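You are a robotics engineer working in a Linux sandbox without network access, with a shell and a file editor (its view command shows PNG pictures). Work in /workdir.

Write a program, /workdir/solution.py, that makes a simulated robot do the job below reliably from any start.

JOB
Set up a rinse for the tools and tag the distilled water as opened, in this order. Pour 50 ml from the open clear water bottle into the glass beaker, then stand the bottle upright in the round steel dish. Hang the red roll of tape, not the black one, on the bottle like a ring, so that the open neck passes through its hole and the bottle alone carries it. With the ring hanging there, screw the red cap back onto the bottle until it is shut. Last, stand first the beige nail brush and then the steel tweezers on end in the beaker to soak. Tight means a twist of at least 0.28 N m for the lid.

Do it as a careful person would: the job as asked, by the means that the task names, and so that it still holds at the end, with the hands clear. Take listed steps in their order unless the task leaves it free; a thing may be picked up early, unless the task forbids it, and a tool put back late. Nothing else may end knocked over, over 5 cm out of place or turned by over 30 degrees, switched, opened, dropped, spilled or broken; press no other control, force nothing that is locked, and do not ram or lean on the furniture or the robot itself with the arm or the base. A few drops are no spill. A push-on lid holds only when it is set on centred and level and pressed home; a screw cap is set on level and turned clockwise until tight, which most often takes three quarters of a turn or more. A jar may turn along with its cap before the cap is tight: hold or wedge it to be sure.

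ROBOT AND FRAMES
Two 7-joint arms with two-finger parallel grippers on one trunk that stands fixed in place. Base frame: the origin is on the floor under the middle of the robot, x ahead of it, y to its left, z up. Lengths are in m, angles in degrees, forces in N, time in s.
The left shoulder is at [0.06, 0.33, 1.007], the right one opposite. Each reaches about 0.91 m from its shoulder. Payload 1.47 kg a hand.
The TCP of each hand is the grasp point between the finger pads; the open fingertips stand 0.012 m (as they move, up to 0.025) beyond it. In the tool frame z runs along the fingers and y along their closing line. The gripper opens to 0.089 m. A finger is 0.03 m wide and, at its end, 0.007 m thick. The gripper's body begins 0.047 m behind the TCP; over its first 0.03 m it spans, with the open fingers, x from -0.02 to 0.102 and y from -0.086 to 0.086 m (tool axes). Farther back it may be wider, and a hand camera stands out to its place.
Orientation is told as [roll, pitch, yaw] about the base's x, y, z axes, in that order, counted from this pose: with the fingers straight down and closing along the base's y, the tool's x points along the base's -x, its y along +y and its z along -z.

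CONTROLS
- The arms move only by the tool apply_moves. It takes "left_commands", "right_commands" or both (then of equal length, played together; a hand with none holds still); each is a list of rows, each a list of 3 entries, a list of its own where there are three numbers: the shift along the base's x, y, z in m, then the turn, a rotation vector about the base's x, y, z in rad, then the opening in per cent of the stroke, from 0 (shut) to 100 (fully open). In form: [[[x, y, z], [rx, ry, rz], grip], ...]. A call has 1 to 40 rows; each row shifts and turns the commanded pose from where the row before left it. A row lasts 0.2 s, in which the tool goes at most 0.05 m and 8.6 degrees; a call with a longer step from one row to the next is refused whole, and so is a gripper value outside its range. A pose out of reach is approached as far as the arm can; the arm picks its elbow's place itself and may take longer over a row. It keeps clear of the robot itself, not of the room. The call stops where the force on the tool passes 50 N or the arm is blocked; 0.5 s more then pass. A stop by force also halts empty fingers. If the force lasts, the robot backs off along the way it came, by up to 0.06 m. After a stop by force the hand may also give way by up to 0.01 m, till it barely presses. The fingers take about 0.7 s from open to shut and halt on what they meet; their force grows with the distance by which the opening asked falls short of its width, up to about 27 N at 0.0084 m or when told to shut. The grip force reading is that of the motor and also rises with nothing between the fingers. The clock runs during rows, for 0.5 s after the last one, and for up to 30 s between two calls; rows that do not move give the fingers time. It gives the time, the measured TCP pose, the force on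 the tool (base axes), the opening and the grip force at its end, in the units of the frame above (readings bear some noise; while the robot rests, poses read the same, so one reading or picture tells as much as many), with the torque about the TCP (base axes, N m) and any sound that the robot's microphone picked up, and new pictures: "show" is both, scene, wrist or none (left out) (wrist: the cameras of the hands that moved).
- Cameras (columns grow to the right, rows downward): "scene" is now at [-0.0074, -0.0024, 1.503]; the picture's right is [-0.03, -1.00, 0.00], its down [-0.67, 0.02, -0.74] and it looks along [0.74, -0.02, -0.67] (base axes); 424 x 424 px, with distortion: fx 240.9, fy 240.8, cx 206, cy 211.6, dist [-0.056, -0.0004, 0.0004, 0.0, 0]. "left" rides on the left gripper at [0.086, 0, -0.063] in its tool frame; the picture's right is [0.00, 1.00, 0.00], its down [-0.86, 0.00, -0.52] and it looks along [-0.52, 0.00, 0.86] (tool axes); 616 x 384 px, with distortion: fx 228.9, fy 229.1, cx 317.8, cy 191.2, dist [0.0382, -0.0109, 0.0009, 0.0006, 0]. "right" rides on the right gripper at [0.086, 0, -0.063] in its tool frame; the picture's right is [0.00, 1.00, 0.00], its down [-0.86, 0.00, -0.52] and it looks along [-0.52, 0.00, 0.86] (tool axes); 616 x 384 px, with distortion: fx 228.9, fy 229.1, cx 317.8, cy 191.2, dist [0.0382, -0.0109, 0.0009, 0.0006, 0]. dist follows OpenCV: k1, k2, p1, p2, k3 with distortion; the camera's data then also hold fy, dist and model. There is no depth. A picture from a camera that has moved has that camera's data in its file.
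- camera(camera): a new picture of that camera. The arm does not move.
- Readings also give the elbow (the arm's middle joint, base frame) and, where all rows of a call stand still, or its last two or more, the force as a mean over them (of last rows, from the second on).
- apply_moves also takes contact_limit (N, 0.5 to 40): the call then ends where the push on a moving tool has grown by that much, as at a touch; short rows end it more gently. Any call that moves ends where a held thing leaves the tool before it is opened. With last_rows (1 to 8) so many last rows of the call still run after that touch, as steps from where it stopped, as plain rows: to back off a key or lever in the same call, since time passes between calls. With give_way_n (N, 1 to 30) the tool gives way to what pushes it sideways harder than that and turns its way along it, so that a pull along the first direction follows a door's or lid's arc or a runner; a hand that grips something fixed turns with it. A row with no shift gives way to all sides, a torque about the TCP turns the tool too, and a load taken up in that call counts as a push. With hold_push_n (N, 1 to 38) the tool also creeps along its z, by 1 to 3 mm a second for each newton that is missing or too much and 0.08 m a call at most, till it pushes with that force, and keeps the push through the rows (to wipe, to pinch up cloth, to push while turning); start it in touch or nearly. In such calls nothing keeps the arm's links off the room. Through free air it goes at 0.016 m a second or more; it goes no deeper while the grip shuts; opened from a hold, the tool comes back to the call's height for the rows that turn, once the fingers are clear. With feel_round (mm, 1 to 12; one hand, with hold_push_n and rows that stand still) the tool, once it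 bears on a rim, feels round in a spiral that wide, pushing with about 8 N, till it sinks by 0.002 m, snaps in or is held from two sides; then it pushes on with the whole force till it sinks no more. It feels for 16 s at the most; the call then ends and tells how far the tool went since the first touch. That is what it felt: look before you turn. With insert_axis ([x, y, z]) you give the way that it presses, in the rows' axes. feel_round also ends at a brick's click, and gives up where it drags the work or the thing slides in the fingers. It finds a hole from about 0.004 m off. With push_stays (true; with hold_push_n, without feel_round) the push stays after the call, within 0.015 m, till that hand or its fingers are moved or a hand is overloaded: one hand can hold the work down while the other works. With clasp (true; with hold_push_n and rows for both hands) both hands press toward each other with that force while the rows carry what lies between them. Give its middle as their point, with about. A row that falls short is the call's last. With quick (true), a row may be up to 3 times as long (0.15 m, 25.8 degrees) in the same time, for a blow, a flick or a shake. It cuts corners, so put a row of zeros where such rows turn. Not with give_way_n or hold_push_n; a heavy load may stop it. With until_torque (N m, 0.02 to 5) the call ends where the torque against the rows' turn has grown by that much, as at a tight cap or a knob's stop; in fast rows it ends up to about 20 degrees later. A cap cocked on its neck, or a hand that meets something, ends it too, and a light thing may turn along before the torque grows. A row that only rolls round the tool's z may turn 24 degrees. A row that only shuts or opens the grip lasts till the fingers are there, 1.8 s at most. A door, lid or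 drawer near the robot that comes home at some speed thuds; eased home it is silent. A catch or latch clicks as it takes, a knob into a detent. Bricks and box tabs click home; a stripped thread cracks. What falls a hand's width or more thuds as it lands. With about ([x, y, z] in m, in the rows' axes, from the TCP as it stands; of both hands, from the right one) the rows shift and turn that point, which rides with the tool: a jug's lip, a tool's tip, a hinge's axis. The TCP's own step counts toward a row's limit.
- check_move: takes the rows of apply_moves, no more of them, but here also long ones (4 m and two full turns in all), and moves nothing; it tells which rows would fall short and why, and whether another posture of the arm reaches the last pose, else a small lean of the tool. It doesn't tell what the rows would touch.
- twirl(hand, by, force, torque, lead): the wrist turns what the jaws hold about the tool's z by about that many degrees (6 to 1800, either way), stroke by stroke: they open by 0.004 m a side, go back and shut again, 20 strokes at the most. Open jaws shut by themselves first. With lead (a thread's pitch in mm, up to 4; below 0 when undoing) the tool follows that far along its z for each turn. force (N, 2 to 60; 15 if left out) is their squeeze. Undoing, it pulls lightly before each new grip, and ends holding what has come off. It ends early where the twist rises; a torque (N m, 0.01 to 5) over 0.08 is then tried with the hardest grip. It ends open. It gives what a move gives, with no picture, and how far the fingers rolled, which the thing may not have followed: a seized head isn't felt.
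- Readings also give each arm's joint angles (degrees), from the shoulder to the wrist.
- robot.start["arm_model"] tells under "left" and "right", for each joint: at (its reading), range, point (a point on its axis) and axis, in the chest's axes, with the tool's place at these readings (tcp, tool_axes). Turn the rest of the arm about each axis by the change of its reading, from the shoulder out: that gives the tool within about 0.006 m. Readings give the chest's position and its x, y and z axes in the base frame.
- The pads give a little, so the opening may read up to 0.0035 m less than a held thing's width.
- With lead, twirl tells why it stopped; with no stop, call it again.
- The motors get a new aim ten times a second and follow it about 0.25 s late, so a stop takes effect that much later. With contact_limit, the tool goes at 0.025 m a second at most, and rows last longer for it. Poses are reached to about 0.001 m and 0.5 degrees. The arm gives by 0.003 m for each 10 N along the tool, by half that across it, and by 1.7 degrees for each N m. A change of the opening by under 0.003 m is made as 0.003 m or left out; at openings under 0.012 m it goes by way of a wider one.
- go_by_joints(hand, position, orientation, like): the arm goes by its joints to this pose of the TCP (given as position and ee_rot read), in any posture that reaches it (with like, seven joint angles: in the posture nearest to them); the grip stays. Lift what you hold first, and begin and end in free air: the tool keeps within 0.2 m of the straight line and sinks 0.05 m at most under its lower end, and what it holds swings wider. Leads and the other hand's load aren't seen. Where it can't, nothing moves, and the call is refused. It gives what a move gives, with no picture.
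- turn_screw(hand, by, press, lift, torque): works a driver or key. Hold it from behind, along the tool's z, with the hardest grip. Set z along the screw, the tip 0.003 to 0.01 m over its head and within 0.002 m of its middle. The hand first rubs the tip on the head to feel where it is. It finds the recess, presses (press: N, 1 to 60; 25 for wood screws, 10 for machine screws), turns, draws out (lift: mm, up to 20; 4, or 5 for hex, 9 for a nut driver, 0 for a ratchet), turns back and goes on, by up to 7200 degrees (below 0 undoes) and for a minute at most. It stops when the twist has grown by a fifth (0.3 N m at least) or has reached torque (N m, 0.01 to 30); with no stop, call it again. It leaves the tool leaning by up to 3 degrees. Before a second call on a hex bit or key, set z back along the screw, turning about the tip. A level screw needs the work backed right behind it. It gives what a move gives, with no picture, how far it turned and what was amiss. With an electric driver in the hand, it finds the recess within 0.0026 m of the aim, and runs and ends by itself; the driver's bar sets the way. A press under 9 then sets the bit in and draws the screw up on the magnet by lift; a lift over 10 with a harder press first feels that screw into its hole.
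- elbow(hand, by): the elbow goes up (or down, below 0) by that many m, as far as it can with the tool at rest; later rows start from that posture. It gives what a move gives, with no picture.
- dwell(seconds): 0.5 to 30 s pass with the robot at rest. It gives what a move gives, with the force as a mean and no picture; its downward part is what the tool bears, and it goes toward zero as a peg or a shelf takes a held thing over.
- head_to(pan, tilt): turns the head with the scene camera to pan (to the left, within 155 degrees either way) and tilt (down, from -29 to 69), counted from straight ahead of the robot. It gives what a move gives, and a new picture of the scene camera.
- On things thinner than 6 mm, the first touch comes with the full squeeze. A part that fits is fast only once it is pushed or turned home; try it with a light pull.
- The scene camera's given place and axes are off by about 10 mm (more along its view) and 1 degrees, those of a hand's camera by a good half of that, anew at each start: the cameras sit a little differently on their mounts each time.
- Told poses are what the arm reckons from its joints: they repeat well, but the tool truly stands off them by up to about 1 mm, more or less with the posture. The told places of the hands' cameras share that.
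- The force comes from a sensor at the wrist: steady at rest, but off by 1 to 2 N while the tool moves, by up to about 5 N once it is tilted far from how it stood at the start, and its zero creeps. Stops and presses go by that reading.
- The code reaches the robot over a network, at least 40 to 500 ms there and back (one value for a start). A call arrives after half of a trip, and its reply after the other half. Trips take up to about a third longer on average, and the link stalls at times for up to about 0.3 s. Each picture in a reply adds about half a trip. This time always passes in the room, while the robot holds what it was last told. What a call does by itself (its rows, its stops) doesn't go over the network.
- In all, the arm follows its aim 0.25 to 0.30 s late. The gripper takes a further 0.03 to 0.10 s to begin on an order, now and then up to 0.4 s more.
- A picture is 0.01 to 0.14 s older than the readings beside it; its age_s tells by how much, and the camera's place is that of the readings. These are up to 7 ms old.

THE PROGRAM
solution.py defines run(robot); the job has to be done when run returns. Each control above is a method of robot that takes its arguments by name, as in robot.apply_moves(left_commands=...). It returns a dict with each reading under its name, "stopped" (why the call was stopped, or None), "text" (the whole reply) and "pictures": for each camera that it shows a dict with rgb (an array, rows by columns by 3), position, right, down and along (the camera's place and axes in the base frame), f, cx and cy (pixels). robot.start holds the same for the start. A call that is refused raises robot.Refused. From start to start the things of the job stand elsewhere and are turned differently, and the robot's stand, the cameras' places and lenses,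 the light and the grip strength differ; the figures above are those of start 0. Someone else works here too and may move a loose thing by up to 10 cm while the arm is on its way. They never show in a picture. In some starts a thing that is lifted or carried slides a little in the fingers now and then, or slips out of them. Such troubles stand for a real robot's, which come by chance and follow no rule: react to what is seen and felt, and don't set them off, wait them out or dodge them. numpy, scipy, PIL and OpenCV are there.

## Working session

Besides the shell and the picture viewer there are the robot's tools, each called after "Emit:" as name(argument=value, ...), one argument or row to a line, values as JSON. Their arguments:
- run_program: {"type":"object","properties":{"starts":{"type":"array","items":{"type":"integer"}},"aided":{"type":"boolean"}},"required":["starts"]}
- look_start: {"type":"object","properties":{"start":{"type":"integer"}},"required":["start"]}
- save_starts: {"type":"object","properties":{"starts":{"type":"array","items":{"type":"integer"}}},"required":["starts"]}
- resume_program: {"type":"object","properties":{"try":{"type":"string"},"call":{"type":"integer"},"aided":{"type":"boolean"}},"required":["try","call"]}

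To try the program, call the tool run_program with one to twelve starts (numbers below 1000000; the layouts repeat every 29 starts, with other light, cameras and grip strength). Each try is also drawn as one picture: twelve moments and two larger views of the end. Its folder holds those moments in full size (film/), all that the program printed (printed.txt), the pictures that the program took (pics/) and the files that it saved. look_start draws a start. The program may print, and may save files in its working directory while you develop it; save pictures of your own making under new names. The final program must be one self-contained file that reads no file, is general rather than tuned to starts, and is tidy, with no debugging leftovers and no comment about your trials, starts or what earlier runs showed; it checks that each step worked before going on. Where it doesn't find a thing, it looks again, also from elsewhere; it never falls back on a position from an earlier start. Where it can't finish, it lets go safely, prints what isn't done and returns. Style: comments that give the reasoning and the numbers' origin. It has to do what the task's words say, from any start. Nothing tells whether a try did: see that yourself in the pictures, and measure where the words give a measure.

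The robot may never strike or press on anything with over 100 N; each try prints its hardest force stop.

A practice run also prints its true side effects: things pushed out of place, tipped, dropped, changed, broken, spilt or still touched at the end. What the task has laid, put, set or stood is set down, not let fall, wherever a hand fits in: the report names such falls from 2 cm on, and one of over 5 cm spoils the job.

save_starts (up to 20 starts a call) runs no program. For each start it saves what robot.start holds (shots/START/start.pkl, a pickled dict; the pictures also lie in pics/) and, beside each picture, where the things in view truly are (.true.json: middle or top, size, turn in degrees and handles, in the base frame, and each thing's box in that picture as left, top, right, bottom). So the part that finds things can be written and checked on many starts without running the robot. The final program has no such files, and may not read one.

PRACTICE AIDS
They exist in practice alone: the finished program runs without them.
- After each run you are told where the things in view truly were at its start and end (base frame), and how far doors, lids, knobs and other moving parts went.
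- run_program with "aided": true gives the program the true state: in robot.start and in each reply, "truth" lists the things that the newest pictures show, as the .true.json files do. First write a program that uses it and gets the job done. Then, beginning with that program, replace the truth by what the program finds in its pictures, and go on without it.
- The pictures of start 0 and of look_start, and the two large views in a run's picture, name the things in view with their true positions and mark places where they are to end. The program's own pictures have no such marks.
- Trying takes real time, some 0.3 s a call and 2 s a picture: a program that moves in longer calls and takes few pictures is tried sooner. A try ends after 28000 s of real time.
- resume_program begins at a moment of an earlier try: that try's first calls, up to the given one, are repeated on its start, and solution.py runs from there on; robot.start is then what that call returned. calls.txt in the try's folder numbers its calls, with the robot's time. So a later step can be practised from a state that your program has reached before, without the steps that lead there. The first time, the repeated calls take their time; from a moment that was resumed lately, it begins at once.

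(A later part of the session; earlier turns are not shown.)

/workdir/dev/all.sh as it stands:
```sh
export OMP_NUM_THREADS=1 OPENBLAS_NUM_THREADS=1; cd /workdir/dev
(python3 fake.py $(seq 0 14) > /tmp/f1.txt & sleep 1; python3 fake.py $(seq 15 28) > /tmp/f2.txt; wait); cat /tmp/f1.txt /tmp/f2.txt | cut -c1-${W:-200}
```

```bash
cd /workdir; cat src/f_job.py
```

```text
# ------------------------------------------------------------------------------------- pouring

AMOUNT = 50.0                # ml
EMPTY_BOTTLE = 0.5           # N; with it, the model below has 2.25 N begin to run at 92 degrees


def first_drop(weight):
    """The tilt at which a bottle of this weight begins to run: where its water reaches the lip."""
    heights, step = np.linspace(0.003, BOTTLE_H, 120, retstep=True)
    radii = np.interp(heights, [SHOULDER_H, NECK_H], [BOTTLE_R - 0.001, MOUTH_R - 0.003])
    tilts = np.arange(110, 30, -0.5)
    level = radii[-1] - (BOTTLE_H - heights) / np.tan(np.radians(tilts))[:, None]
    level = np.clip(level / radii, -1, 1)
    kept = (radii ** 2 * (np.arccos(level) - level * np.sqrt(1 - level ** 2))).sum(1) * step * 1e6
    return np.interp((weight - EMPTY_BOTTLE) / ML, kept, tilts)


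def likelihood(error, spread):
    """Near to a normal density, but with tails that a stray reading cannot empty."""
    return (1 + (error / spread) ** 2 / 6) ** -3.5


class Stream:
    """How much has run out: many guesses at how the bottle runs, weighed against the scale.

    As weighed on this bottle, each degree beyond the first drop lets out 27 ml in the end, and
    what is still to come falls off with a time constant of 3.6 s.
    """

    def __init__(self, onset, time):
        chance = np.random.default_rng(0)
        off, (a, b, c) = chance.uniform(-3, 3, 40000), chance.normal(size=(3, 40000))
        self.onset, self.weights = onset + off, likelihood(off, 0.5)
        self.per_degree, self.fade = 27 * np.exp(0.15 * a), 3.6 * np.exp(0.2 * b)
        self.zero = 1.2 * c      # ml; the error in the weight of the full bottle
        self.out, self.tilt, self.time = np.zeros(len(off)), 0.0, time
        self.force_zeros = []    # what each reading since the last move makes of the force's zero

    def after(self, seconds):
        to_come = np.maximum(self.per_degree * (self.tilt - self.onset) - self.out, 0)
        return self.out + to_come * (1 - np.exp(-seconds / self.fade))

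    def amount(self, seconds_ahead=0.0):
        return np.average(self.after(seconds_ahead), weights=self.weights)

    def tilt_for(self, amount):
        """The tilt that lets out less than this in the end, in five cases out of six."""
        tilts = self.onset + amount / self.per_degree
        order = np.argsort(tilts)
        return np.interp(self.weights.sum() / 6, np.cumsum(self.weights[order]), tilts[order])

    def tilted(self, tilt, time):
        self.out, self.time = self.after(time - self.time), time
        self.tilt, self.force_zeros = tilt, []

    def weighed(self, by_torque, by_force, time):
        """Take in the two readings of the loss, in ml."""
        self.out, self.time = self.after(time - self.time), time
        self.weights *= likelihood(by_torque - self.out - self.zero, 4)
        if self.force_zeros:
            self.weights *= likelihood(by_force - self.out - np.mean(self.force_zeros[-6:], 0), 2)
        self.force_zeros.append(by_force - self.out)
        self.weights /= self.weights.sum()


# ------------------------------------------------------------------------------------- the job

GRASP_H, HOLD_H = 0.14, 0.11     # on the bottle: high enough to see its collar; clear of the cap
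RING_H = 0.202                   # the tape's underside, once it rests on the bottle's shoulder
CAP_SET_H, CAP_SHUT_H = 0.227, 0.224    # the cap's rim: set on the thread, and screwed down


def side_grasps(height, best):
    return [(abs(azimuth - best) / 100, pose(height * UP, axes_from(heading(azimuth), UP)))
            for azimuth in range(-30, 91, 10)]


def top_grasps(kind, clearance):
    height = tip_reach(GRIPS[kind].width) + clearance
    return [(0, pose(height * UP, from_angles([0, 0, yaw]))) for yaw in range(0, 360, 15)]


def end_grasp(kind, length, end, tilt, camera, depth, clearance):
    """A grasp on one end of a lying tool, tilted so that the hand stays out of the beaker.

    The fingertips reach `depth` along the tool. With camera = 1 the camera faces its free end.
    """
    inward, (cos, sin, _) = -end * X, heading(tilt)
    axes = axes_from(cos * inward - sin * UP, camera * (sin * inward + cos * UP))
    corners = np.array([[x, 0, tip_reach(GRIPS[kind].width)] for x in (-0.015, 0.015)]) @ axes.T
    return pose((depth - length / 2 - (corners @ inward).max()) * inward
                + (clearance - corners[:, 2].min()) * UP, axes)


class Job(Cell):
    """The steps. Each can be begun again after a Trouble, and then does what is still missing."""

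    def __init__(self, robot):
        super().__init__(robot)
        self.poured = 0.0
        self.water = None        # the bottle's weight
        self.brush = None        # how it stands, in the beaker's axes
        self.gap = None          # from the beaker's axis to the room beside the brush

    def dish_poses(self, azimuth):
        """With the bottle over the dish, where its foot clears the beaker too, and down in it."""
        hand, dish = self.right, self.where(DISH)
        down = pose(dish[:3, 3] + DISH_FLOOR * UP, hand.upright(2, azimuth))
        return hand.carrying(at_height(down, BENCH + BEAKER_H + 0.02)), hand.carrying(down)

    def take_bottle(self):
        hand = self.right
        if hand.holds is BOTTLE:
            return
        bottle, dish = self.where(BOTTLE), self.where(DISH)

        def then(tool):
            # The posture cannot be changed later, so it has to allow the pour and the dish too.
            lifted = shifted(tool, 0.13 * UP)
            over = pose([*dish[:2, 3], lifted[2, 3]],
                        axes_from(heading(bearing(dish[:3, 3] - hand.arm.points[0]) + 5), UP))
            return [Leg(p, 0.07, near=(BOTTLE,))
                    for p in (lifted, lifted @ pose(axes=turn(UP, 105)), lifted, over)]

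        self.reach_for(hand, BOTTLE, side_grasps(GRASP_H, bearing(bottle[:3, 3] - hand.arm.points[0])),
                       then)
        tare = hand.weight(4)
        self.lift(hand, BOTTLE)
        self.water = hand.weight(4) - tare

    def spout(self, azimuth, tilt, aside=False):
        """The tool's pose that holds the bottle at this tilt, with its lip over the beaker.

        The heights keep the bottle's side 2 cm from the rim. Aside, the camera sees all of the
        rim, and the hand is higher than the beaker.
        """
        hand, along, right = self.right, heading(azimuth), heading(azimuth - 90)
        roll = turn(along, tilt)
        height = np.interp(tilt, [0, 45, 70, 80, 90], [0.27, 0.19, 0.06, 0.035, 0.022])
        lip = self.where(BEAKER)[:3, 3] + (BEAKER_H + height) * UP - 0.005 * right
        if aside:
            lip += 0.03 * right - 0.08 * along + np.interp(tilt, [45, 70], [0, 0.065]) * UP
        return hand.carrying(pose(lip - roll @ (BOTTLE_H * UP + MOUTH_R * right),
                                  roll @ hand.upright(2, azimuth)))

    def pour(self):
        hand = self.right
        if self.poured >= AMOUNT - 3:
            return
        self.take_bottle()
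        self.where(BEAKER)
        self.park(self.left)
        onset = first_drop(self.water - self.poured * ML)
        rest = onset - 3 - 0.15 * abs(onset - 92)       # the model is surest near 92 degrees
        steep = min(70, rest - 10)

        def lead_in(azimuth):
            return [self.spout(azimuth, tilt, True) for tilt in (0, steep * 0.65, steep)]

        options = [Option([hand.leg(tool) for tool in lead_in(azimuth)]
                          + [hand.leg(self.spout(azimuth, tilt), (BEAKER,)) for tilt in (steep, onset + 6)],
                          abs(azimuth - 15) / 100, azimuth) for azimuth in range(-30, 81, 10)]
        azimuth = self.go(hand, options, 'to the beaker').note
        hand.way_out = lead_in(azimuth)[::-1]
        hand.move(*lead_in(azimuth)[1:], step=0.03, degrees=6)
        self.confirm(BEAKER, hand.look())
        hand.way_out.insert(0, self.spout(azimuth, steep))
        hand.move(*(self.spout(azimuth, tilt) for tilt in (steep, (steep + rest) / 2, rest)),
                  step=0.02, degrees=3)
        self.confirm(BEAKER, hand.look(), 0.01)
        hand.move(self.spout(azimuth, rest))
        self.let_run(azimuth, rest, onset)
        print(f'poured {self.poured:.0f} ml')
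        hand.back_out()

    def let_run(self, azimuth, rest, onset):
        """Tilt on in small steps, and back to `rest` as the amount is reached; then weigh again."""
        hand, before = self.right, self.poured
        full = hand.weight(12)
        self.confirm(BEAKER, hand.look(), 0.006)
        stream = Stream(onset, self.readings['t'])

        def tilt_to(tilt):
            hand.move(self.spout(azimuth, tilt), degrees=3)
            stream.tilted(lean(hand.thing), self.readings['t'] - 0.3)    # a call ends with a rest

        def weigh():
            stream.weighed(*(full - hand.weigh()) / ML, self.readings['t'])
            self.poured = before + stream.amount()

        deadline = self.readings['t'] + 120
        while self.poured < AMOUNT - 3:
            # Aiming up to 35 ml ahead, and 7 ml beyond in the end, gives a stream of 10 and at last
            # 2 ml a second. It runs on for 0.9 s after the order to stop; a reading takes 1 s.
            while before + stream.amount(0.9 + 0.5) < AMOUNT:
                if self.readings['t'] > deadline:
                    raise Trouble('no more water comes out of the bottle')
                tilt = stream.tilt_for(min(AMOUNT - before + 7, stream.amount() + 35))
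                if tilt > stream.tilt + 0.15 and (len(stream.force_zeros) >= 4 or stream.tilt < rest + 1):
                    tilt_to(tilt)
                weigh()
            tilt_to(rest)
            for _ in range(8):
                weigh()

    def stand_bottle(self):
        if BOTTLE not in self.delivered:
            self.set_in_dish()

        def seen(view):
            views = [self.clear_view(v) for v in (view, self.left.look())]
            place = track(BOTTLE, views, self.places[BOTTLE])
            if place is not None:
                self.places[BOTTLE] = place
            return place is not None and apart(place, self.places[DISH]) < 0.015

        self.verify(BOTTLE, self.right, shifted(self.places[BOTTLE], SHOULDER_H * UP), seen,
                    'the bottle is not standing in the middle of the dish')

    def set_in_dish(self):
        """The bottle hides the dish from its own hand, so the other hand's camera guides it."""
        hand = self.right
        self.take_bottle()
        self.where(DISH)
        self.park(self.left)
        options = [Option([hand.leg(over), hand.leg(down, (DISH,)),
                           Leg(backed(down, 0.13), STROKE, near=(DISH,))], abs(azimuth - 42) / 100, azimuth)
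                   for azimuth in range(0, 91, 10) for over, down in [self.dish_poses(azimuth)]]
        azimuth = self.go(hand, options, 'to the dish').note
        self.confirm(DISH, self.watch(self.left, self.places[DISH][:3, 3] + DISH_H * UP))
        hand.look()
        over, down = self.dish_poses(azimuth)
        hand.way_out = [over]
        hand.move(shifted(down, (DISH_H - DISH_FLOOR + 0.012) * UP), step=0.025)
        self.confirm(DISH, self.left.look())
        hand.look()
        short = hand.touch(shifted(self.dish_poses(azimuth)[1], -0.012 * UP), step=0.004)
        if not 0.002 < short < 0.022:
            raise Trouble('the bottle did not meet the floor of the dish')
        self.places[BOTTLE] = pose([*hand.thing[:2, 3], BENCH + DISH_FLOOR])
        self.deliver(hand, STROKE, backed(hand.tool, 0.13))

    def deliver(self, hand, opening, *way_out):
        self.delivered.add(hand.holds)
        hand.way_out = list(way_out)
        hand.release(opening)
        hand.back_out()

    def on_neck(self, azimuth, height, back=0.0):
        """The left tool's pose with its load on the bottle's axis; `back` is away from the camera."""
        hand, bottle = self.left, self.places[BOTTLE]
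        return hand.carrying(pose(bottle[:3, 3] + height * UP - back * heading(azimuth),
                                  hand.upright(0, azimuth)))

    def bring_to_neck(self, lowest, roll=0):
        """Bring the left hand's load over the neck, with the camera looking straight down on it."""
        hand, options = self.left, []
        for azimuth in range(0, 360, 15):
            over = self.on_neck(azimuth, BOTTLE_H + 0.025)
            legs = [hand.leg(self.on_neck(azimuth, BOTTLE_H + 0.04, 0.05))]
            legs += [hand.leg(over @ pose(axes=turn(UP, a)), (BOTTLE,)) for a in (-roll, roll, 0)]
            options.append(Option(legs + [hand.leg(self.on_neck(azimuth, lowest), (BOTTLE,))], 0, azimuth))
        return self.go(hand, options, 'to the neck').note

    def lower_on_neck(self, azimuth, seat):
        """Lower the load over the neck until it rests. Returns how far above its seat that is."""
        hand = self.left
        hand.move(self.on_neck(azimuth, BOTTLE_H + 0.009), step=0.02)
        hand.way_out = [shifted(hand.tool, 0.03 * UP)]
        hand.look()
        hand.move(self.on_neck(azimuth, BOTTLE_H + 0.004))
        return hand.touch(self.on_neck(azimuth, seat - 0.008)) - 0.008

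    def hang_tape(self):
        hand = self.left
        if TAPE not in self.delivered:
            self.where(BOTTLE)
            self.take(hand, TAPE, top_grasps(TAPE, 0.005))
            azimuth = self.bring_to_neck(RING_H)
            self.confirm(BOTTLE, hand.look())
            if abs(self.lower_on_neck(azimuth, RING_H)) > 0.007:
                raise Trouble('the tape did not come down on the shoulder of the bottle')
            self.deliver(hand, STROKE, self.on_neck(azimuth, BOTTLE_H + 0.025),
                         self.on_neck(azimuth, BOTTLE_H + 0.04, 0.05))
        self.verify(TAPE, hand, shifted(self.places[BOTTLE], RING_H * UP), self.see_ring,
                    'the tape is not hanging on the bottle')

    def see_ring(self, view):
        """Whether the tape hangs on the bottle. It centres itself, so it marks the neck too."""
        before = self.places[BOTTLE]
        ring = track(TAPE, [self.clear_view(view)], shifted(before, RING_H * UP))
        if ring is not None:
            self.places[BOTTLE] = shifted(ring, -RING_H * UP)
            if apart(ring, before) > 0.015:
                raise Trouble('the bottle has moved')
        return ring is not None

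    def screw_cap(self):
        hand, helper = self.left, self.right
        if CAP in self.delivered:
            return
        self.take(hand, CAP, top_grasps(CAP, 0.009))
        azimuth = self.bring_to_neck(CAP_SET_H, roll=60)
        if not self.see_ring(hand.look()):
            raise Trouble('the ring is no longer to be seen on the bottle')
        self.hold_bottle()
        self.see_ring(hand.look())                # the fingers draw the bottle to their middle
        if self.lower_on_neck(azimuth, CAP_SET_H) > 0.008:
            hand.play(rows_through([hand.tool] * 3, 0), hold_push_n=5, feel_round=4)
        if abs(hand.thing[2, 3] - self.places[BOTTLE][2, 3] - CAP_SET_H) > 0.007:
            raise Trouble('the cap did not come down on the thread')
        self.tighten()
        self.deliver(hand, GRIPS[CAP].opening, *hand.way_out)
        helper.release(STROKE)
        helper.back_out()

    def tighten(self):
        """Turn the cap until it resists with 0.4 N m, safely above the 0.28 that count as tight.

        A cap that is cocked on its thread resists too, but early and aslant; it is taken off again.
        """
        hand, turned = self.left, dict(hand='left', force=25)
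        reply = hand.command('twirl', by=900, torque=0.4, lead=3, **turned)
        place, support = fit(CAP, [hand.view(self.call('camera', camera='left'))],
                             shifted(self.places[BOTTLE], CAP_SHUT_H * UP),
                             np.array([0.002, 0.002, 0.004, 0.05, 0.05, 0]))
        askew = support > 0.5 and (lean(place) > 7 or place[2, 3] > self.places[BOTTLE][2, 3] + CAP_SET_H + 0.004)
        if askew or 'torque' not in (reply['stopped'] or '') or abs(reply['fingers rolled']) < 120:
            hand.command('twirl', by=-540, torque=0.6, lead=-3, **turned)
            raise Trouble('the cap did not screw down level and tight')

    def hold_bottle(self):
        hand = self.right
        options = [Option([Leg(backed(tool, 0.13, 0.03), STROKE),
                           Leg(tool, STROKE, near=(BOTTLE,))], cost, grasp)
                   for cost, grasp in side_grasps(HOLD_H, 42) for tool in [self.places[BOTTLE] @ grasp]]
        grasp = self.go(hand, options, 'to the bottle').note
        hand.way_out = [backed(self.places[BOTTLE] @ grasp, 0.11), hand.tool]
        self.see_ring(self.left.look())
        hand.move(backed(self.places[BOTTLE] @ grasp, 0.07), step=0.03)
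        if hand.touch(self.places[BOTTLE] @ grasp, force=3, step=0.005) > 0.004:
            raise Trouble('the fingers met something on their way to the bottle')
        hand.seize(BOTTLE)

    def on_end(self, size, azimuth, offset, height):
        """The right tool's pose with its load upended, the free end this far over the beaker's floor."""
        hand = self.right
        free = -np.sign(inverse(hand.grasp)[0, 3])
        axes = axes_from(heading(azimuth), -free * UP)
        end = self.places[BEAKER][:3, 3] + offset + (BEAKER_FLOOR + height) * UP
        return hand.carrying(pose(end - axes @ [free * size[0] / 2, 0, size[2] / 2], axes))

    def soak(self, kind, size, grasps, offset, opening):
        """Stand a tool in the beaker, `offset(azimuth)` from its axis. Returns the tool's pose."""
        hand, over = self.right, BEAKER_H + 0.015
        try:
            self.take(hand, kind, grasps)
        except NoWay:                             # its ends are hemmed in: lay it elsewhere first
            self.take(hand, kind, [(0, shifted(end_grasp(kind, 0, 1, tilt, camera, 0.015, 0.001), x * X))
                                   for tilt in (70, 90, 110) for camera in (1, -1) for x in (-0.03, 0, 0.02)])
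            self.put_down(hand)
            self.take(hand, kind, grasps)
        self.where(BEAKER)
        self.park(self.left)
        options = []
        for azimuth in range(0, 360, 20):
            above, inside = (self.on_end(size, azimuth, offset(azimuth), h) for h in (over, 0.01))
            # A camera below the fingers sees all of the rim from a little way back and up; one
            # above them has to look past them.
            shifts = ([0.06 * heading(azimuth) + 0.05 * UP] if above[2, 0] < 0 else
                      [0.09 * heading(azimuth) + side * 0.12 * above[:3, 1] for side in (1, -1)])
            options += [Option([hand.leg(shifted(above, shift)), hand.leg(above),
                                hand.leg(inside, (BEAKER,))], 0, azimuth) for shift in shifts]
        azimuth = self.go(hand, options, 'to the beaker').note
        self.confirm(BEAKER, hand.look())
        hand.move(self.on_end(size, azimuth, offset(azimuth), over), step=0.025)
        hand.way_out = [hand.tool]
        hand.look()
        # The brush is hardly longer than the beaker is deep, so a finger meets the rim while its
        # end is still 1 to 2 cm over the floor. The tweezers reach the floor.
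        height = hand.touch(self.on_end(size, azimuth, offset(azimuth), -0.008), step=0.004) - 0.008
        if not -0.007 < height < 0.024:
            raise Trouble(f'the {kind.name} did not come down to the floor of the beaker')
        standing = shifted(hand.thing, -height * UP)
        hand.move(shifted(hand.tool, 0.001 * UP))
        self.deliver(hand, opening, backed(hand.tool, 0.04, 0.01), backed(hand.tool, 0.06, 0.06))
        return standing

    def over_beaker(self):
        return self.watch(self.right, self.where(BEAKER)[:3, 3] + BEAKER_H * UP, (0.2, 0.26), 10)

    def soak_brush(self):
        if NAIL_BRUSH not in self.delivered:
            grasps = [(cost, end_grasp(NAIL_BRUSH, BRUSH[0], end, tilt, camera, depth, 0.003))
                      for end in (1, -1) for cost, tilt, camera, depth in
                      ((0, 50, 1, 0.027), (0.2, 42, 1, 0.027), (0.2, 60, 1, 0.026), (0.7, 72, -1, 0.024),
                       (0.9, 82, -1, 0.022), (1.1, 92, -1, 0.021))]
            # Its bristles go near the wall, which leaves room behind its flat back.
            standing = self.soak(NAIL_BRUSH, BRUSH, grasps, lambda azimuth: -0.005 * heading(azimuth), 0.042)
            self.brush = inverse(self.places[BEAKER]) @ standing
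        self.over_beaker()
        self.verify(NAIL_BRUSH, self.right, shifted(self.places[BEAKER], BEAKER_H * UP), self.see_brush,
                    'the nail brush is not standing in the beaker')

    def see_brush(self, view):
        """Whether the brush stands in the beaker. Also finds the widest room beside it."""
        beaker = self.confirm(BEAKER, view)
        place, support = fit(NAIL_BRUSH, [view], beaker @ self.brush,
                             np.array([0.001, 0.006, 0.006, 0.2, 0.08, 0.08]), slack=0.012)
        if support > 0.4:
            spots = circle(0.022)
            lines = apply(inverse(place) @ beaker, spots[:, None] + np.outer([0.005, BEAKER_H], UP))
            outside = np.maximum(abs(lines - BRUSH[2] / 2 * UP) - BRUSH / 2, 0)
            self.gap = spots[np.argmax(np.linalg.norm(outside, axis=2).min(1))]
        return support > 0.4

    def soak_tweezers(self):
        if STEEL_TWEEZERS not in self.delivered:
            # They lie only 9 mm high, so the fingertips go right down to the bench.
            grasps = [(cost, end_grasp(STEEL_TWEEZERS, TWEEZERS[0], -1, tilt, camera, 0.021, 0.0005))
                      for cost, tilt, camera in ((0, 90, -1), (0.4, 80, -1), (0.6, 100, -1), (1, 70, -1),
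                                                 (1.5, 60, 1))]
            self.soak(STEEL_TWEEZERS, TWEEZERS, grasps, lambda azimuth: self.gap, 0.022)
        # They were felt on the beaker's floor, but hardly show there; on the bench they would.
        view = self.over_beaker()
        beaker = self.confirm(BEAKER, view)
        fallen = find(STEEL_TWEEZERS, [view], beaker[:2, 3] + [[-0.16], [0.16]])
        if fallen is not None and apart(fallen, beaker) > 0.06:
            self.delivered.discard(STEEL_TWEEZERS)
            self.places[STEEL_TWEEZERS] = fallen
            raise Trouble('the tweezers have fallen beside the beaker')

    def clear_hands(self):
        for hand in self.hands:
            self.park(hand)

    def recover(self, regrasp):
        """Bring both hands back into free air. The left goes first, as it works above the right."""
        for hand in self.hands:
            if not hand.holds and hand.opening == 0:
                hand.release(min(hand.width + 0.02, STROKE))
            hand.back_out()
        for hand in self.hands:
            if hand.holds and regrasp:
                self.put_down(hand)


def persist(job, name, step):
    """Try a step up to seven times. After every third failure, what is held is taken anew."""
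    for failures in range(7):
        try:
            if failures:
                job.recover(regrasp=failures % 3 == 0)
            step()
            return True
        except Trouble as trouble:
            print(f'{name}: {trouble}')
    return False


def run(robot):
    job = Job(robot)
    steps = [('look the bench over', job.survey),
             ('pour 50 ml into the beaker', job.pour),
             ('stand the bottle in the dish', job.stand_bottle),
             ('hang the red tape on the bottle', job.hang_tape),
             ('screw the cap on', job.screw_cap),
             ('stand the nail brush in the beaker', job.soak_brush),
             ('stand the tweezers in the beaker', job.soak_tweezers)]
    while steps and persist(job, *steps[0]):
        steps.pop(0)
    persist(job, 'let go', lambda: job.recover(regrasp=True))
    persist(job, 'take the hands away', job.clear_hands)
    print('not done: ' + '; '.join(name for name, _ in steps) if steps else 'done')
```

```bash
cd /workdir; cat src/e_hand.py
```

```text
# ----------------------------------------------------------------------------------- the hands

LEVER = 0.155                # from the wrist's sensor to the TCP
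ML = 0.00981                 # what a millilitre of water weighs


def rows_through(poses, opening, step=0.04, degrees=7.5):
    """Rows for straight moves through the poses. Each move begins and ends at half speed."""
    rows = []
    for a, b in zip(poses, poses[1:]):
        shift, spin = difference(a, b)
        count = int(np.ceil(max(np.linalg.norm(shift) / step,
                                np.degrees(np.linalg.norm(spin)) / degrees, 1e-6)))
        shares = np.r_[0.5, np.ones(count - 1), 0.5] / count if count > 1 else [1.0]
        rows += [[(share * shift).tolist(), (share * spin).tolist(), opening / STROKE * 100]
                 for share in shares]
    return rows


class Hand:
    """One arm with its gripper and its camera, and what it holds."""

    def __init__(self, cell, name):
        self.cell, self.name = cell, name
        self.arm, self.eye = Arm(cell.readings, name), Eye()
        self.opening = STROKE    # as last asked for
        self.holds = None        # the kind of thing that it carries
        self.grasp = None        # that thing's pose in tool axes
        self.way_out = []        # the poses that lead back from close work into free air

    def read(self, key):
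        return np.array(self.cell.readings[f'{self.name}_{key}'])

    @property
    def tool(self):
        return pose(self.read('position'), from_angles(self.read('ee_rot')))

    @property
    def width(self):
        return float(self.read('gripper_width'))

    @property
    def posture(self):
        return np.radians(self.read('joint angles'))

    @property
    def thing(self):
        return self.tool @ self.grasp

    @property
    def load(self):
        return placed(self.grasp, np.array(self.holds.spheres)) if self.holds else NO_SPHERES

    @property
    def spheres(self):
        """All of the arm, without its load."""
        return np.vstack([placed(self.tool, np.vstack([PALM, finger_spheres(self.width)])),
                          self.arm.links(self.posture)])

    def carrying(self, place):
        """The tool's pose that puts the held thing in this place."""
        return place @ inverse(self.grasp)

    def leg(self, tool, near=()):
        return Leg(tool, self.width if self.holds else self.opening, self.load, near)

    def upright(self, axis, azimuth):
        """Axes for the held thing: upright, and turned to give a tool axis this bearing."""
        return turn(UP, azimuth - bearing(inverse(self.grasp)[:3, axis]))

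    def command(self, control, **arguments):
        """Call a control that moves the arm, and see that the load is still there afterwards."""
        reply = self.cell.call(control, **arguments)
        if self.holds and self.width < GRIPS[self.holds].width * 0.4:
            kind = self.holds
            self.cell.lose(kind, self.thing)
            self.holds = None
            raise Trouble(f'the {kind.name} slipped out of the fingers')
        return reply

    def play(self, rows, **options):
        """Play rows, 40 to a call. Returns why they were stopped, or None."""
        for first in range(0, len(rows), 40):
            reply = self.command('apply_moves', **{f'{self.name}_commands': rows[first:first + 40]},
                                 **options)
            if reply['stopped']:
                return reply['stopped']
        return None

    def move(self, *poses, opening=None, **pace):
        """Move in straight lines through free air."""
        if opening is not None:
            self.opening = opening
        poses = poses or [self.tool]
        stopped = self.play(rows_through([self.tool, *poses], self.opening, **pace))
        shift, spin = difference(self.tool, poses[-1])
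        if stopped or np.linalg.norm(shift) > 0.008 or np.linalg.norm(spin) > 0.06:
            raise Trouble(f'the {self.name} hand did not get there: {stopped or "out of reach"}')

    def touch(self, target, force=2, step=0.002):
        """Move toward a pose until something pushes back. Returns how far short that was."""
        way = unit(difference(self.tool, target)[0])
        self.play(rows_through([self.tool, target], self.opening, step), contact_limit=force)
        return difference(self.tool, target)[0] @ way

    def can_reach(self, poses):
        rows = rows_through([self.tool, *poses], self.opening, step=9, degrees=360)
        try:
            reply = self.cell.call('check_move', **{f'{self.name}_commands': rows})
        except Refusal:
            return False
        return f'{self.name} hand would fall short' not in reply

    def seize(self, kind):
        """Shut the fingers, and make sure by their width that they have the thing."""
        self.move(opening=0)
        if abs(self.width - GRIPS[kind].width) > GRIPS[kind].tolerance:
            found = self.width
            self.move(opening=GRIPS[kind].opening)
            raise Trouble(f'the fingers shut to {found * 1000:.0f} mm, not on the {kind.name}')

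    def release(self, opening):
        self.holds = None
        self.move(opening=opening)

    def back_out(self):
        poses, self.way_out = self.way_out, []
        if poses:
            self.move(*poses, step=0.025, degrees=5)

    def view(self, reply):
        return View(reply['pictures'][self.name], self.eye, self.tool, self.width)

    def look(self):
        """Take a picture, and see in it how the load now lies in the fingers."""
        view = self.view(self.cell.call('camera', camera=self.name))
        if self.holds and self.holds.outlines:
            # Between two flat pads a thing can only slide, and turn about their closing line. A
            # slide is likelier and can look much like a turn, so a turn has to fit clearly better.
            slid, turned = (fit(self.holds, [view], self.thing, np.array([0.005, 0.001, 0.005, 0, pitch, 0]),
                                self.tool @ pose(0.012 * UP), slack=0.008) for pitch in (0, 0.1))
            place, support = turned if turned[1] > slid[1] + 0.2 else slid
            if support > 0.4:
                self.grasp = inverse(self.tool) @ place
        return view

    def weigh(self):
        """Two readings of the load in N, for a level tool: by the torque and by the force.

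        The torque about the wrist's sensor scatters by 0.04 N, but keeps its zero. The mean force
        scatters by only 0.012 N, but its zero jumps by some 0.15 N whenever the arm moves.
        """
        self.command('dwell', seconds=0.5)
        along = self.tool[:3, 2]
        torque = self.read('torque') + np.cross(LEVER * along, self.read('ft_force'))
        return np.array([torque @ np.cross(UP, along) / LEVER, -self.read('mean force')[2]])

    def weight(self, readings):
        return np.mean([self.weigh()[0] for _ in range(readings)])


@dataclass
class Grip:
    """How a kind of thing is taken."""
    opening: float           # of the fingers on their way to it
    width: float             # what they read once shut on it: its size less the pads' give
    tolerance: float
    stages: tuple            # where the hand stops to look: (back along the tool, up)


GRIPS = {BOTTLE: Grip(STROKE, 0.0704, 0.005, ((0.11, 0.13), (0.09, 0.04), (0.06, 0))),
         TAPE: Grip(STROKE, 0.061, 0.004, ((0.13, 0), (0.035, 0))),
         CAP: Grip(0.06, 0.0346, 0.003, ((0.13, 0), (0.035, 0))),
         NAIL_BRUSH: Grip(0.06, 0.036, 0.003, ((0.09, 0.06), (0.04, 0.01))),
         STEEL_TWEEZERS: Grip(0.03, 0.0045, 0.003, ((0.07, 0.05), (0.02, 0.01)))}


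# ------------------------------------------------------------------- the robot at its workbench

# Four views for each hand (TCP; roll, pitch, yaw). They overlap, and they differ in all three
# angles, which the calibration needs; the fingertips stay 6 cm over the bottle.
SURVEY = {'left': [([0.54, 0.42, 1.07], [0, 0, 50]), ([0.56, 0.34, 1.10], [-18, 25, 30]),
                   ([0.58, 0.20, 1.08], [22, 0, 15]), ([0.52, 0.14, 1.10], [0, 0, 0])],
          'right': [([0.52, -0.08, 1.10], [0, 0, 5]), ([0.58, -0.16, 1.08], [-22, 0, -10]),
                    ([0.55, -0.34, 1.07], [0, 0, -45]), ([0.56, -0.30, 1.10], [18, 25, -25])]}


class Cell:
    """Both hands, and where the things were last seen."""

    def __init__(self, robot):
        self.robot, self.readings = robot, dict(robot.start)
        self.hands = self.left, self.right = [Hand(self, name) for name in HANDS]
        self.places = {}         # of the things that stand on their own
        self.lost = {}           # where a missing thing was last
        self.delivered = set()   # the things that have been let go of where they belong
        self.area, self.overview = REACH, []

    def call(self, control, **arguments):
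        try:
            reply = getattr(self.robot, control)(**arguments)
        except self.robot.Refused as refusal:
            raise Refusal(f'{control} was refused: {refusal}') from refusal
        self.readings.update(reply)
        return reply

    def other(self, hand):
        return self.right if hand is self.left else self.left

    def lose(self, kind, place):
        self.places.pop(kind, None)
        self.lost[kind] = place[:3, 3]

    # Moving

    def planner(self, hand):
        columns = {kind: np.array([[*apply(place, x * X)[:2], radius, place[2, 3] + height]
                                   for x, radius, height in kind.columns])
                   for kind, place in self.places.items()}
        other = self.other(hand)
        return Planner(hand.arm, np.vstack([other.spheres, placed(other.tool, other.load)]),
                       columns, self.area[0, 0])

    def go(self, hand, options, purpose):
        """Move to the first pose of the best option that can be carried through; return it."""
        hand.back_out()
        planner = self.planner(hand)
        rated = planner.shortlist(options)
        for _ in range(3):
            ways = planner.by_rows(hand.tool, hand.posture, rated)
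            # An open bottle is never swung, and nothing else is while the rows do well enough.
            if hand.holds is not BOTTLE and all(way.cost > rated[0][0] + 1.3 for way in ways):
                ways += planner.by_joints(hand.posture, rated)
            for way in sorted(ways, key=lambda way: way.cost)[:12]:
                entry = way.option.legs[0]
                if way.posture is not None:
                    if self.swing(hand, planner, way.posture):
                        break
                elif hand.can_reach(way.via + [leg.tool for leg in way.option.legs]):
                    pace = dict(step=0.03, degrees=6) if hand.holds else {}
                    hand.move(*way.via, entry.tool, opening=0 if hand.holds else entry.width, **pace)
                    return way.option
            else:
                break
        raise NoWay(f'the {hand.name} hand has no free way {purpose}')

    def swing(self, hand, planner, posture):
        """Change the arm's posture, up in free air. Returns whether the arm has moved."""
        leg = hand.leg(planner.gate(hand.tool))
        poses, gap = planner.path(hand.tool, [leg])
        cost, (start,) = planner.follow([poses], hand.posture[None])
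        rises = np.isfinite(cost[0]) and gap > min(0.002, planner.hand_gap(poses[:1], leg)[0] - 0.001)
        route = planner.joint_route(start if rises else hand.posture, posture, leg)
        if route is None:
            return False
        if rises and len(poses) > 2:
            hand.move(leg.tool)
        for q in route:
            tool = hand.arm.forward(q[None])[0][0]
            try:
                reply = hand.command('go_by_joints', hand=hand.name, position=tool[:3, 3].tolist(),
                                     orientation=to_angles(tool[:3, :3]).tolist(),
                                     like=np.degrees(q).tolist())
            except Refusal:
                break
            if reply['stopped']:
                raise Trouble(f'the {hand.name} arm was stopped: {reply["stopped"]}')
        return True

    def park(self, hand):
        """Take a hand up and out to its own side, where it is in nobody's way."""
        side = 1 if hand is self.left else -1
        if hand.tool[1, 3] * side > 0.4 and hand.tool[2, 3] > 1.05 and not hand.way_out:
            return
        options = [Option([hand.leg(pose([x, side * y, z], axes))])
                   for x, y, z in ((0.46, 0.48, 1.12), (0.56, 0.44, 1.1))
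                   for axes in [turn(UP, side * a) @ hand.tool[:3, :3] for a in (-30, 0, 30, 60)]
                   + [from_angles([0, 0, side * a]) for a in (0, 50)]]
        self.go(hand, options, 'to its side')

    # Seeing

    def survey(self):
        """Look the bench over, calibrate the cameras on it, and find what can be found."""
        views = [hand.view(self.readings) for hand in self.hands]
        for stop in range(4):
            rows = [rows_through([hand.tool, pose(position, from_angles(angles))], STROKE)
                    for hand in self.hands for position, angles in [SURVEY[hand.name][stop]]]
            length = max(map(len, rows)) + 2                   # two still rows, for sharp pictures
            left, right = (r + [[[0, 0, 0], [0, 0, 0], 100]] * (length - len(r)) for r in rows)
            reply = self.call('apply_moves', left_commands=left, right_commands=right, show='wrist')
            views += [hand.view(reply) for hand in self.hands]
        if calibrate(views) < 200:
            raise Trouble('the pictures share too few points to calibrate the cameras')
        learn_wood(views)
        self.overview = views[2:]
        self.area = bench_area(self.overview)
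        for kind in KINDS:
            place = find(kind, [self.clear_view(view, kind) for view in self.overview], self.area)
            if place is not None:
                self.places[kind] = place

    def clear_view(self, view, kind=None):
        """The view without the loads, the other arm and, for red things, the red-necked bottle."""
        bodies = [placed(hand.tool, hand.load) for hand in self.hands if hand.holds]
        if view not in self.overview:
            bodies += [sphere[None] for hand in self.hands if hand.eye is not view.eye
                       for sphere in hand.spheres]
        if kind in (TAPE, CAP) and BOTTLE in self.places:
            bodies.append(placed(self.places[BOTTLE], np.array([[0, 0, 0.215, 0.036]])))
        return view.without(bodies)

    def watch(self, hand, point, distances=(0.28, 0.36, 0.45, 0.55), steep=1.0):
        """Bring a hand's camera to face a point, and look. `steep` favours views from above."""
        options = []
        for yaw in range(0, 360, 30):
            for pitch in (-14, 5, 25):                   # the camera then looks 45 to 84 degrees down
                axes = from_angles([0, pitch, yaw])
                along = axes @ [-0.52, 0, 0.86]
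                options += [Option([Leg(pose(point - distance * along - axes @ [0.086, 0, -0.063], axes),
                                        STROKE)], 4 * distance + steep * (1 + along[2]))
                            for distance in distances]
        self.go(hand, options, 'to look')
        return hand.look()

    def where(self, kind):
        """A thing's place. If it is not known, look for it from one place after another."""
        if kind in self.places:
            return self.places[kind]
        (front, right), (_, left) = self.area
        spots = [np.array([front + 0.15, y, BENCH]) for y in np.linspace(right + 0.12, left - 0.12, 6)]
        if kind in self.lost:
            last = np.r_[self.lost[kind][:2], BENCH]
            spots = [last] + sorted(spots, key=lambda spot: np.linalg.norm(spot - last))
        views = []
        for spot in spots:
            free = [hand for hand in self.hands if not hand.holds]
            hand = min(free, key=lambda hand: np.linalg.norm(hand.arm.points[0] - spot))
            try:
                self.park(self.other(hand))
                # Until the bottle is found, the hand has to stay above wherever it may be.
                high = BOTTLE not in self.places and self.right.holds is not BOTTLE
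                view = self.watch(hand, spot, (0.5, 0.6) if high else (0.34, 0.42, 0.5, 0.6))
            except Trouble:
                continue
            views.append(self.clear_view(view, kind))
            place = find(kind, views[-2:], self.area)
            if place is not None:
                self.places[kind] = place
                return place
        raise Trouble(f'the {kind.name} is nowhere to be seen')

    def confirm(self, kind, view, tolerance=0.015):
        """Bring a thing's place up to date; if it is far off, the plan that led here is void."""
        before = self.places[kind]
        place = track(kind, [self.clear_view(view, kind)], before)
        if place is None:
            self.lose(kind, before)
            raise Trouble(f'the {kind.name} is not where it was')
        if kind is NAIL_BRUSH and place[:3, 0] @ before[:3, 0] < 0:        # its ends look alike
            place = place @ pose(axes=turn(UP, 180))
        self.places[kind] = place
        if apart(place, before) > tolerance or (kind.long and place[:3, 0] @ before[:3, 0] < 0.98):
            raise Trouble(f'the {kind.name} has moved')
        return place

    def glance(self, view):
        """Notice if a tall thing near the hand has been moved, before the hand can hit it."""
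        for kind in (BOTTLE, BEAKER, DISH):
            if kind in self.places and apart(self.places[kind], view.tool) < 0.35:
                before = self.places[kind]
                place = track(kind, [self.clear_view(view)], before)
                if place is not None and apart(place, before) > 0.015:
                    self.places[kind] = place
                    raise Trouble(f'the {kind.name} has moved')

    def verify(self, kind, hand, place, seen, failure):
        """Look at a thing that has been let go of: from where the hand is, then from above."""
        for distances in (None, (0.2, 0.26), (0.32, 0.4)):
            if seen(self.watch(hand, place[:3, 3], distances, 10) if distances else hand.look()):
                return
        self.delivered.discard(kind)
        self.lose(kind, place)
        raise Trouble(failure)

    # Taking things

    def reach_for(self, hand, kind, grasps, then=lambda tool: []):
        """Put the open fingers round a thing, looking on the way.

        `grasps` are (cost, the tool's pose in the thing's axes); `then` gives legs that have to be
        possible afterwards.
        """
        place, grip = self.where(kind), GRIPS[kind]
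        self.park(self.other(hand))
        corner = place[:2, 3] - 0.1
        wood = bench_map(self.overview, bare, BENCH, np.array([corner, corner + 0.2]))[0]
        options = []
        for cost, grasp in grasps:
            tool = place @ grasp
            tips = placed(tool, finger_spheres(grip.opening))
            tips = tips[tips[:, 2] < BENCH + CLUTTER]
            if len(tips):                         # the fingertips should come down on bare wood
                cost += 0.5 * (1 - sample(wood, (tips[:, :2] - corner) / CELL).mean())
            legs = [Leg(backed(tool, *stage), grip.opening, near=(kind,))
                    for stage in (*grip.stages, (0, 0))]
            legs[0].near = ()
            options.append(Option(legs + then(tool), cost, grasp))
        grasp = self.go(hand, options, f'to the {kind.name}').note
        hand.way_out = [hand.tool]
        for stage in (*grip.stages[1:], None):
            view = hand.look()
            tool = self.confirm(kind, view) @ grasp
            self.glance(view)
            if stage:
                hand.move(backed(tool, *stage), step=0.03)
        if hand.touch(tool, force=4, step=0.005) > 0.004:
            raise Trouble(f'the fingers met something on their way to the {kind.name}')

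    def lift(self, hand, kind):
        """Take the thing that lies between the fingers, and raise it."""
        hand.seize(kind)
        hand.holds, hand.grasp = kind, inverse(hand.tool) @ self.places.pop(kind)
        hand.way_out = [shifted(hand.tool, 0.12 * UP)]
        hand.back_out()
        hand.look()

    def take(self, hand, kind, grasps):
        if hand.holds is not kind:
            self.reach_for(hand, kind, grasps)
            self.lift(hand, kind)

    def free_spots(self, hand):
        """The best places for a hand's load: bare wood, away from the other things, and near."""
        wood = cv2.blur(bench_map(self.overview, bare, BENCH, self.area)[0], (5, 5)) > 0.5
        room = cv2.distanceTransform(np.pad(wood, 1).astype(np.uint8), cv2.DIST_L2, 5) * CELL
        spots = []
        for row, column in 15 * np.argwhere(room[::15, ::15] > 0.6 * hand.holds.radius):
            spot = pose([*(self.area[0] + CELL * np.array([column, row])), BENCH])
            gap = min((apart(spot, place) - kind.radius for kind, place in self.places.items()), default=1)
            cramped = max(hand.holds.radius + 0.02 - room[row, column], 0)
            spots.append((50 * cramped + 10 * max(0.2 - gap, 0) + 2 * apart(spot, hand.tool), spot))
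        return sorted(spots, key=lambda spot: spot[0])[:12]

    def put_down(self, hand):
        """Set the load down on the bench; a long thing so that its closed end faces the arm."""
        kind, grip, options = hand.holds, GRIPS[hand.holds], []
        for cost, spot in self.free_spots(hand):
            outward = bearing(spot[:3, 3] - hand.arm.points[0])
            for yaw in ((-25, 0, 25, 180) if kind.long else range(0, 360, 30)):
                tool = hand.carrying(spot @ pose(axes=turn(UP, outward + yaw)))
                legs = [hand.leg(shifted(tool, 0.1 * UP)), hand.leg(tool, (kind,)),
                        Leg(backed(tool, *grip.stages[0]), grip.opening, near=(kind,))]
                options.append(Option(legs, cost + 2 * (kind is STEEL_TWEEZERS and yaw == 180), tool))
        tool = self.go(hand, options, f'to put the {kind.name} down').note
        hand.way_out = [hand.tool]
        hand.move(shifted(tool, 0.04 * UP), step=0.025)
        if hand.touch(shifted(tool, -0.008 * UP), step=0.004) > 0.022:
            raise Trouble(f'the {kind.name} met something on its way down')
        self.places[kind] = at_height(hand.thing, BENCH)
        hand.way_out = [backed(hand.tool, *grip.stages[0])]
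        hand.release(grip.opening)
        hand.back_out()
```

```bash
cd /workdir; time sh dev/all.sh
```

```text
0 cpu 6 t 275 calls 125 swings 0 ml 51 [] ['done']
1 cpu 7 t 302 calls 139 swings 2 ml 49 ['laid tweezers'] ['done']
2 cpu 6 t 271 calls 122 swings 0 ml 48 [] ['done']
3 cpu 7 t 280 calls 129 swings 2 ml 52 [] ['done']
4 cpu 7 t 278 calls 131 swings 4 ml 50 [] ['done']
5 cpu 7 t 272 calls 124 swings 0 ml 50 [] ['done']
6 cpu 7 t 277 calls 126 swings 0 ml 51 [] ['done']
7 cpu 7 t 280 calls 128 swings 3 ml 50 [] ['done']
8 cpu 6 t 272 calls 123 swings 0 ml 47 [] ['done']
9 cpu 5 t 275 calls 125 swings 0 ml 51 [] ['done']
10 cpu 6 t 267 calls 121 swings 0 ml 49 [] ['done']
11 cpu 5 t 270 calls 125 swings 0 ml 50 [] ['done']
12 cpu 5 t 275 calls 123 swings 0 ml 49 [] ['done']
13 cpu 7 t 272 calls 126 swings 0 ml 51 [] ['done']
14 cpu 5 t 267 calls 122 swings 0 ml 47 [] ['done']
15 cpu 7 t 282 calls 134 swings 1 ml 53 [] ['done']
16 cpu 7 t 275 calls 123 swings 0 ml 45 [] ['done']
17 cpu 7 t 273 calls 127 swings 2 ml 51 [] ['done']
18 cpu 6 t 273 calls 125 swings 0 ml 53 [] ['done']
19 cpu 7 t 277 calls 127 swings 2 ml 52 [] ['done']
20 cpu 6 t 274 calls 127 swings 0 ml 51 [] ['stand the tweezers in the beaker: the right hand did not get there: out of reach', 'done']
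21 cpu 6 t 280 calls 129 swings 1 ml 52 [] ['done']
22 cpu 7 t 277 calls 130 swings 1 ml 53 [] ['done']
23 cpu 7 t 278 calls 129 swings 1 ml 49 [] ['done']
24 cpu 7 t 272 calls 127 swings 1 ml 50 [] ['done']
25 cpu 8 t 294 calls 138 swings 8 ml 49 [] ['done']
26 cpu 6 t 281 calls 125 swings 0 ml 51 [] ['done']
27 cpu 6 t 280 calls 126 swings 0 ml 47 [] ['done']
28 cpu 7 t 279 calls 128 swings 2 ml 47 [] ['done']
real	1m35.546s
user	3m5.556s
sys	0m0.995s
```

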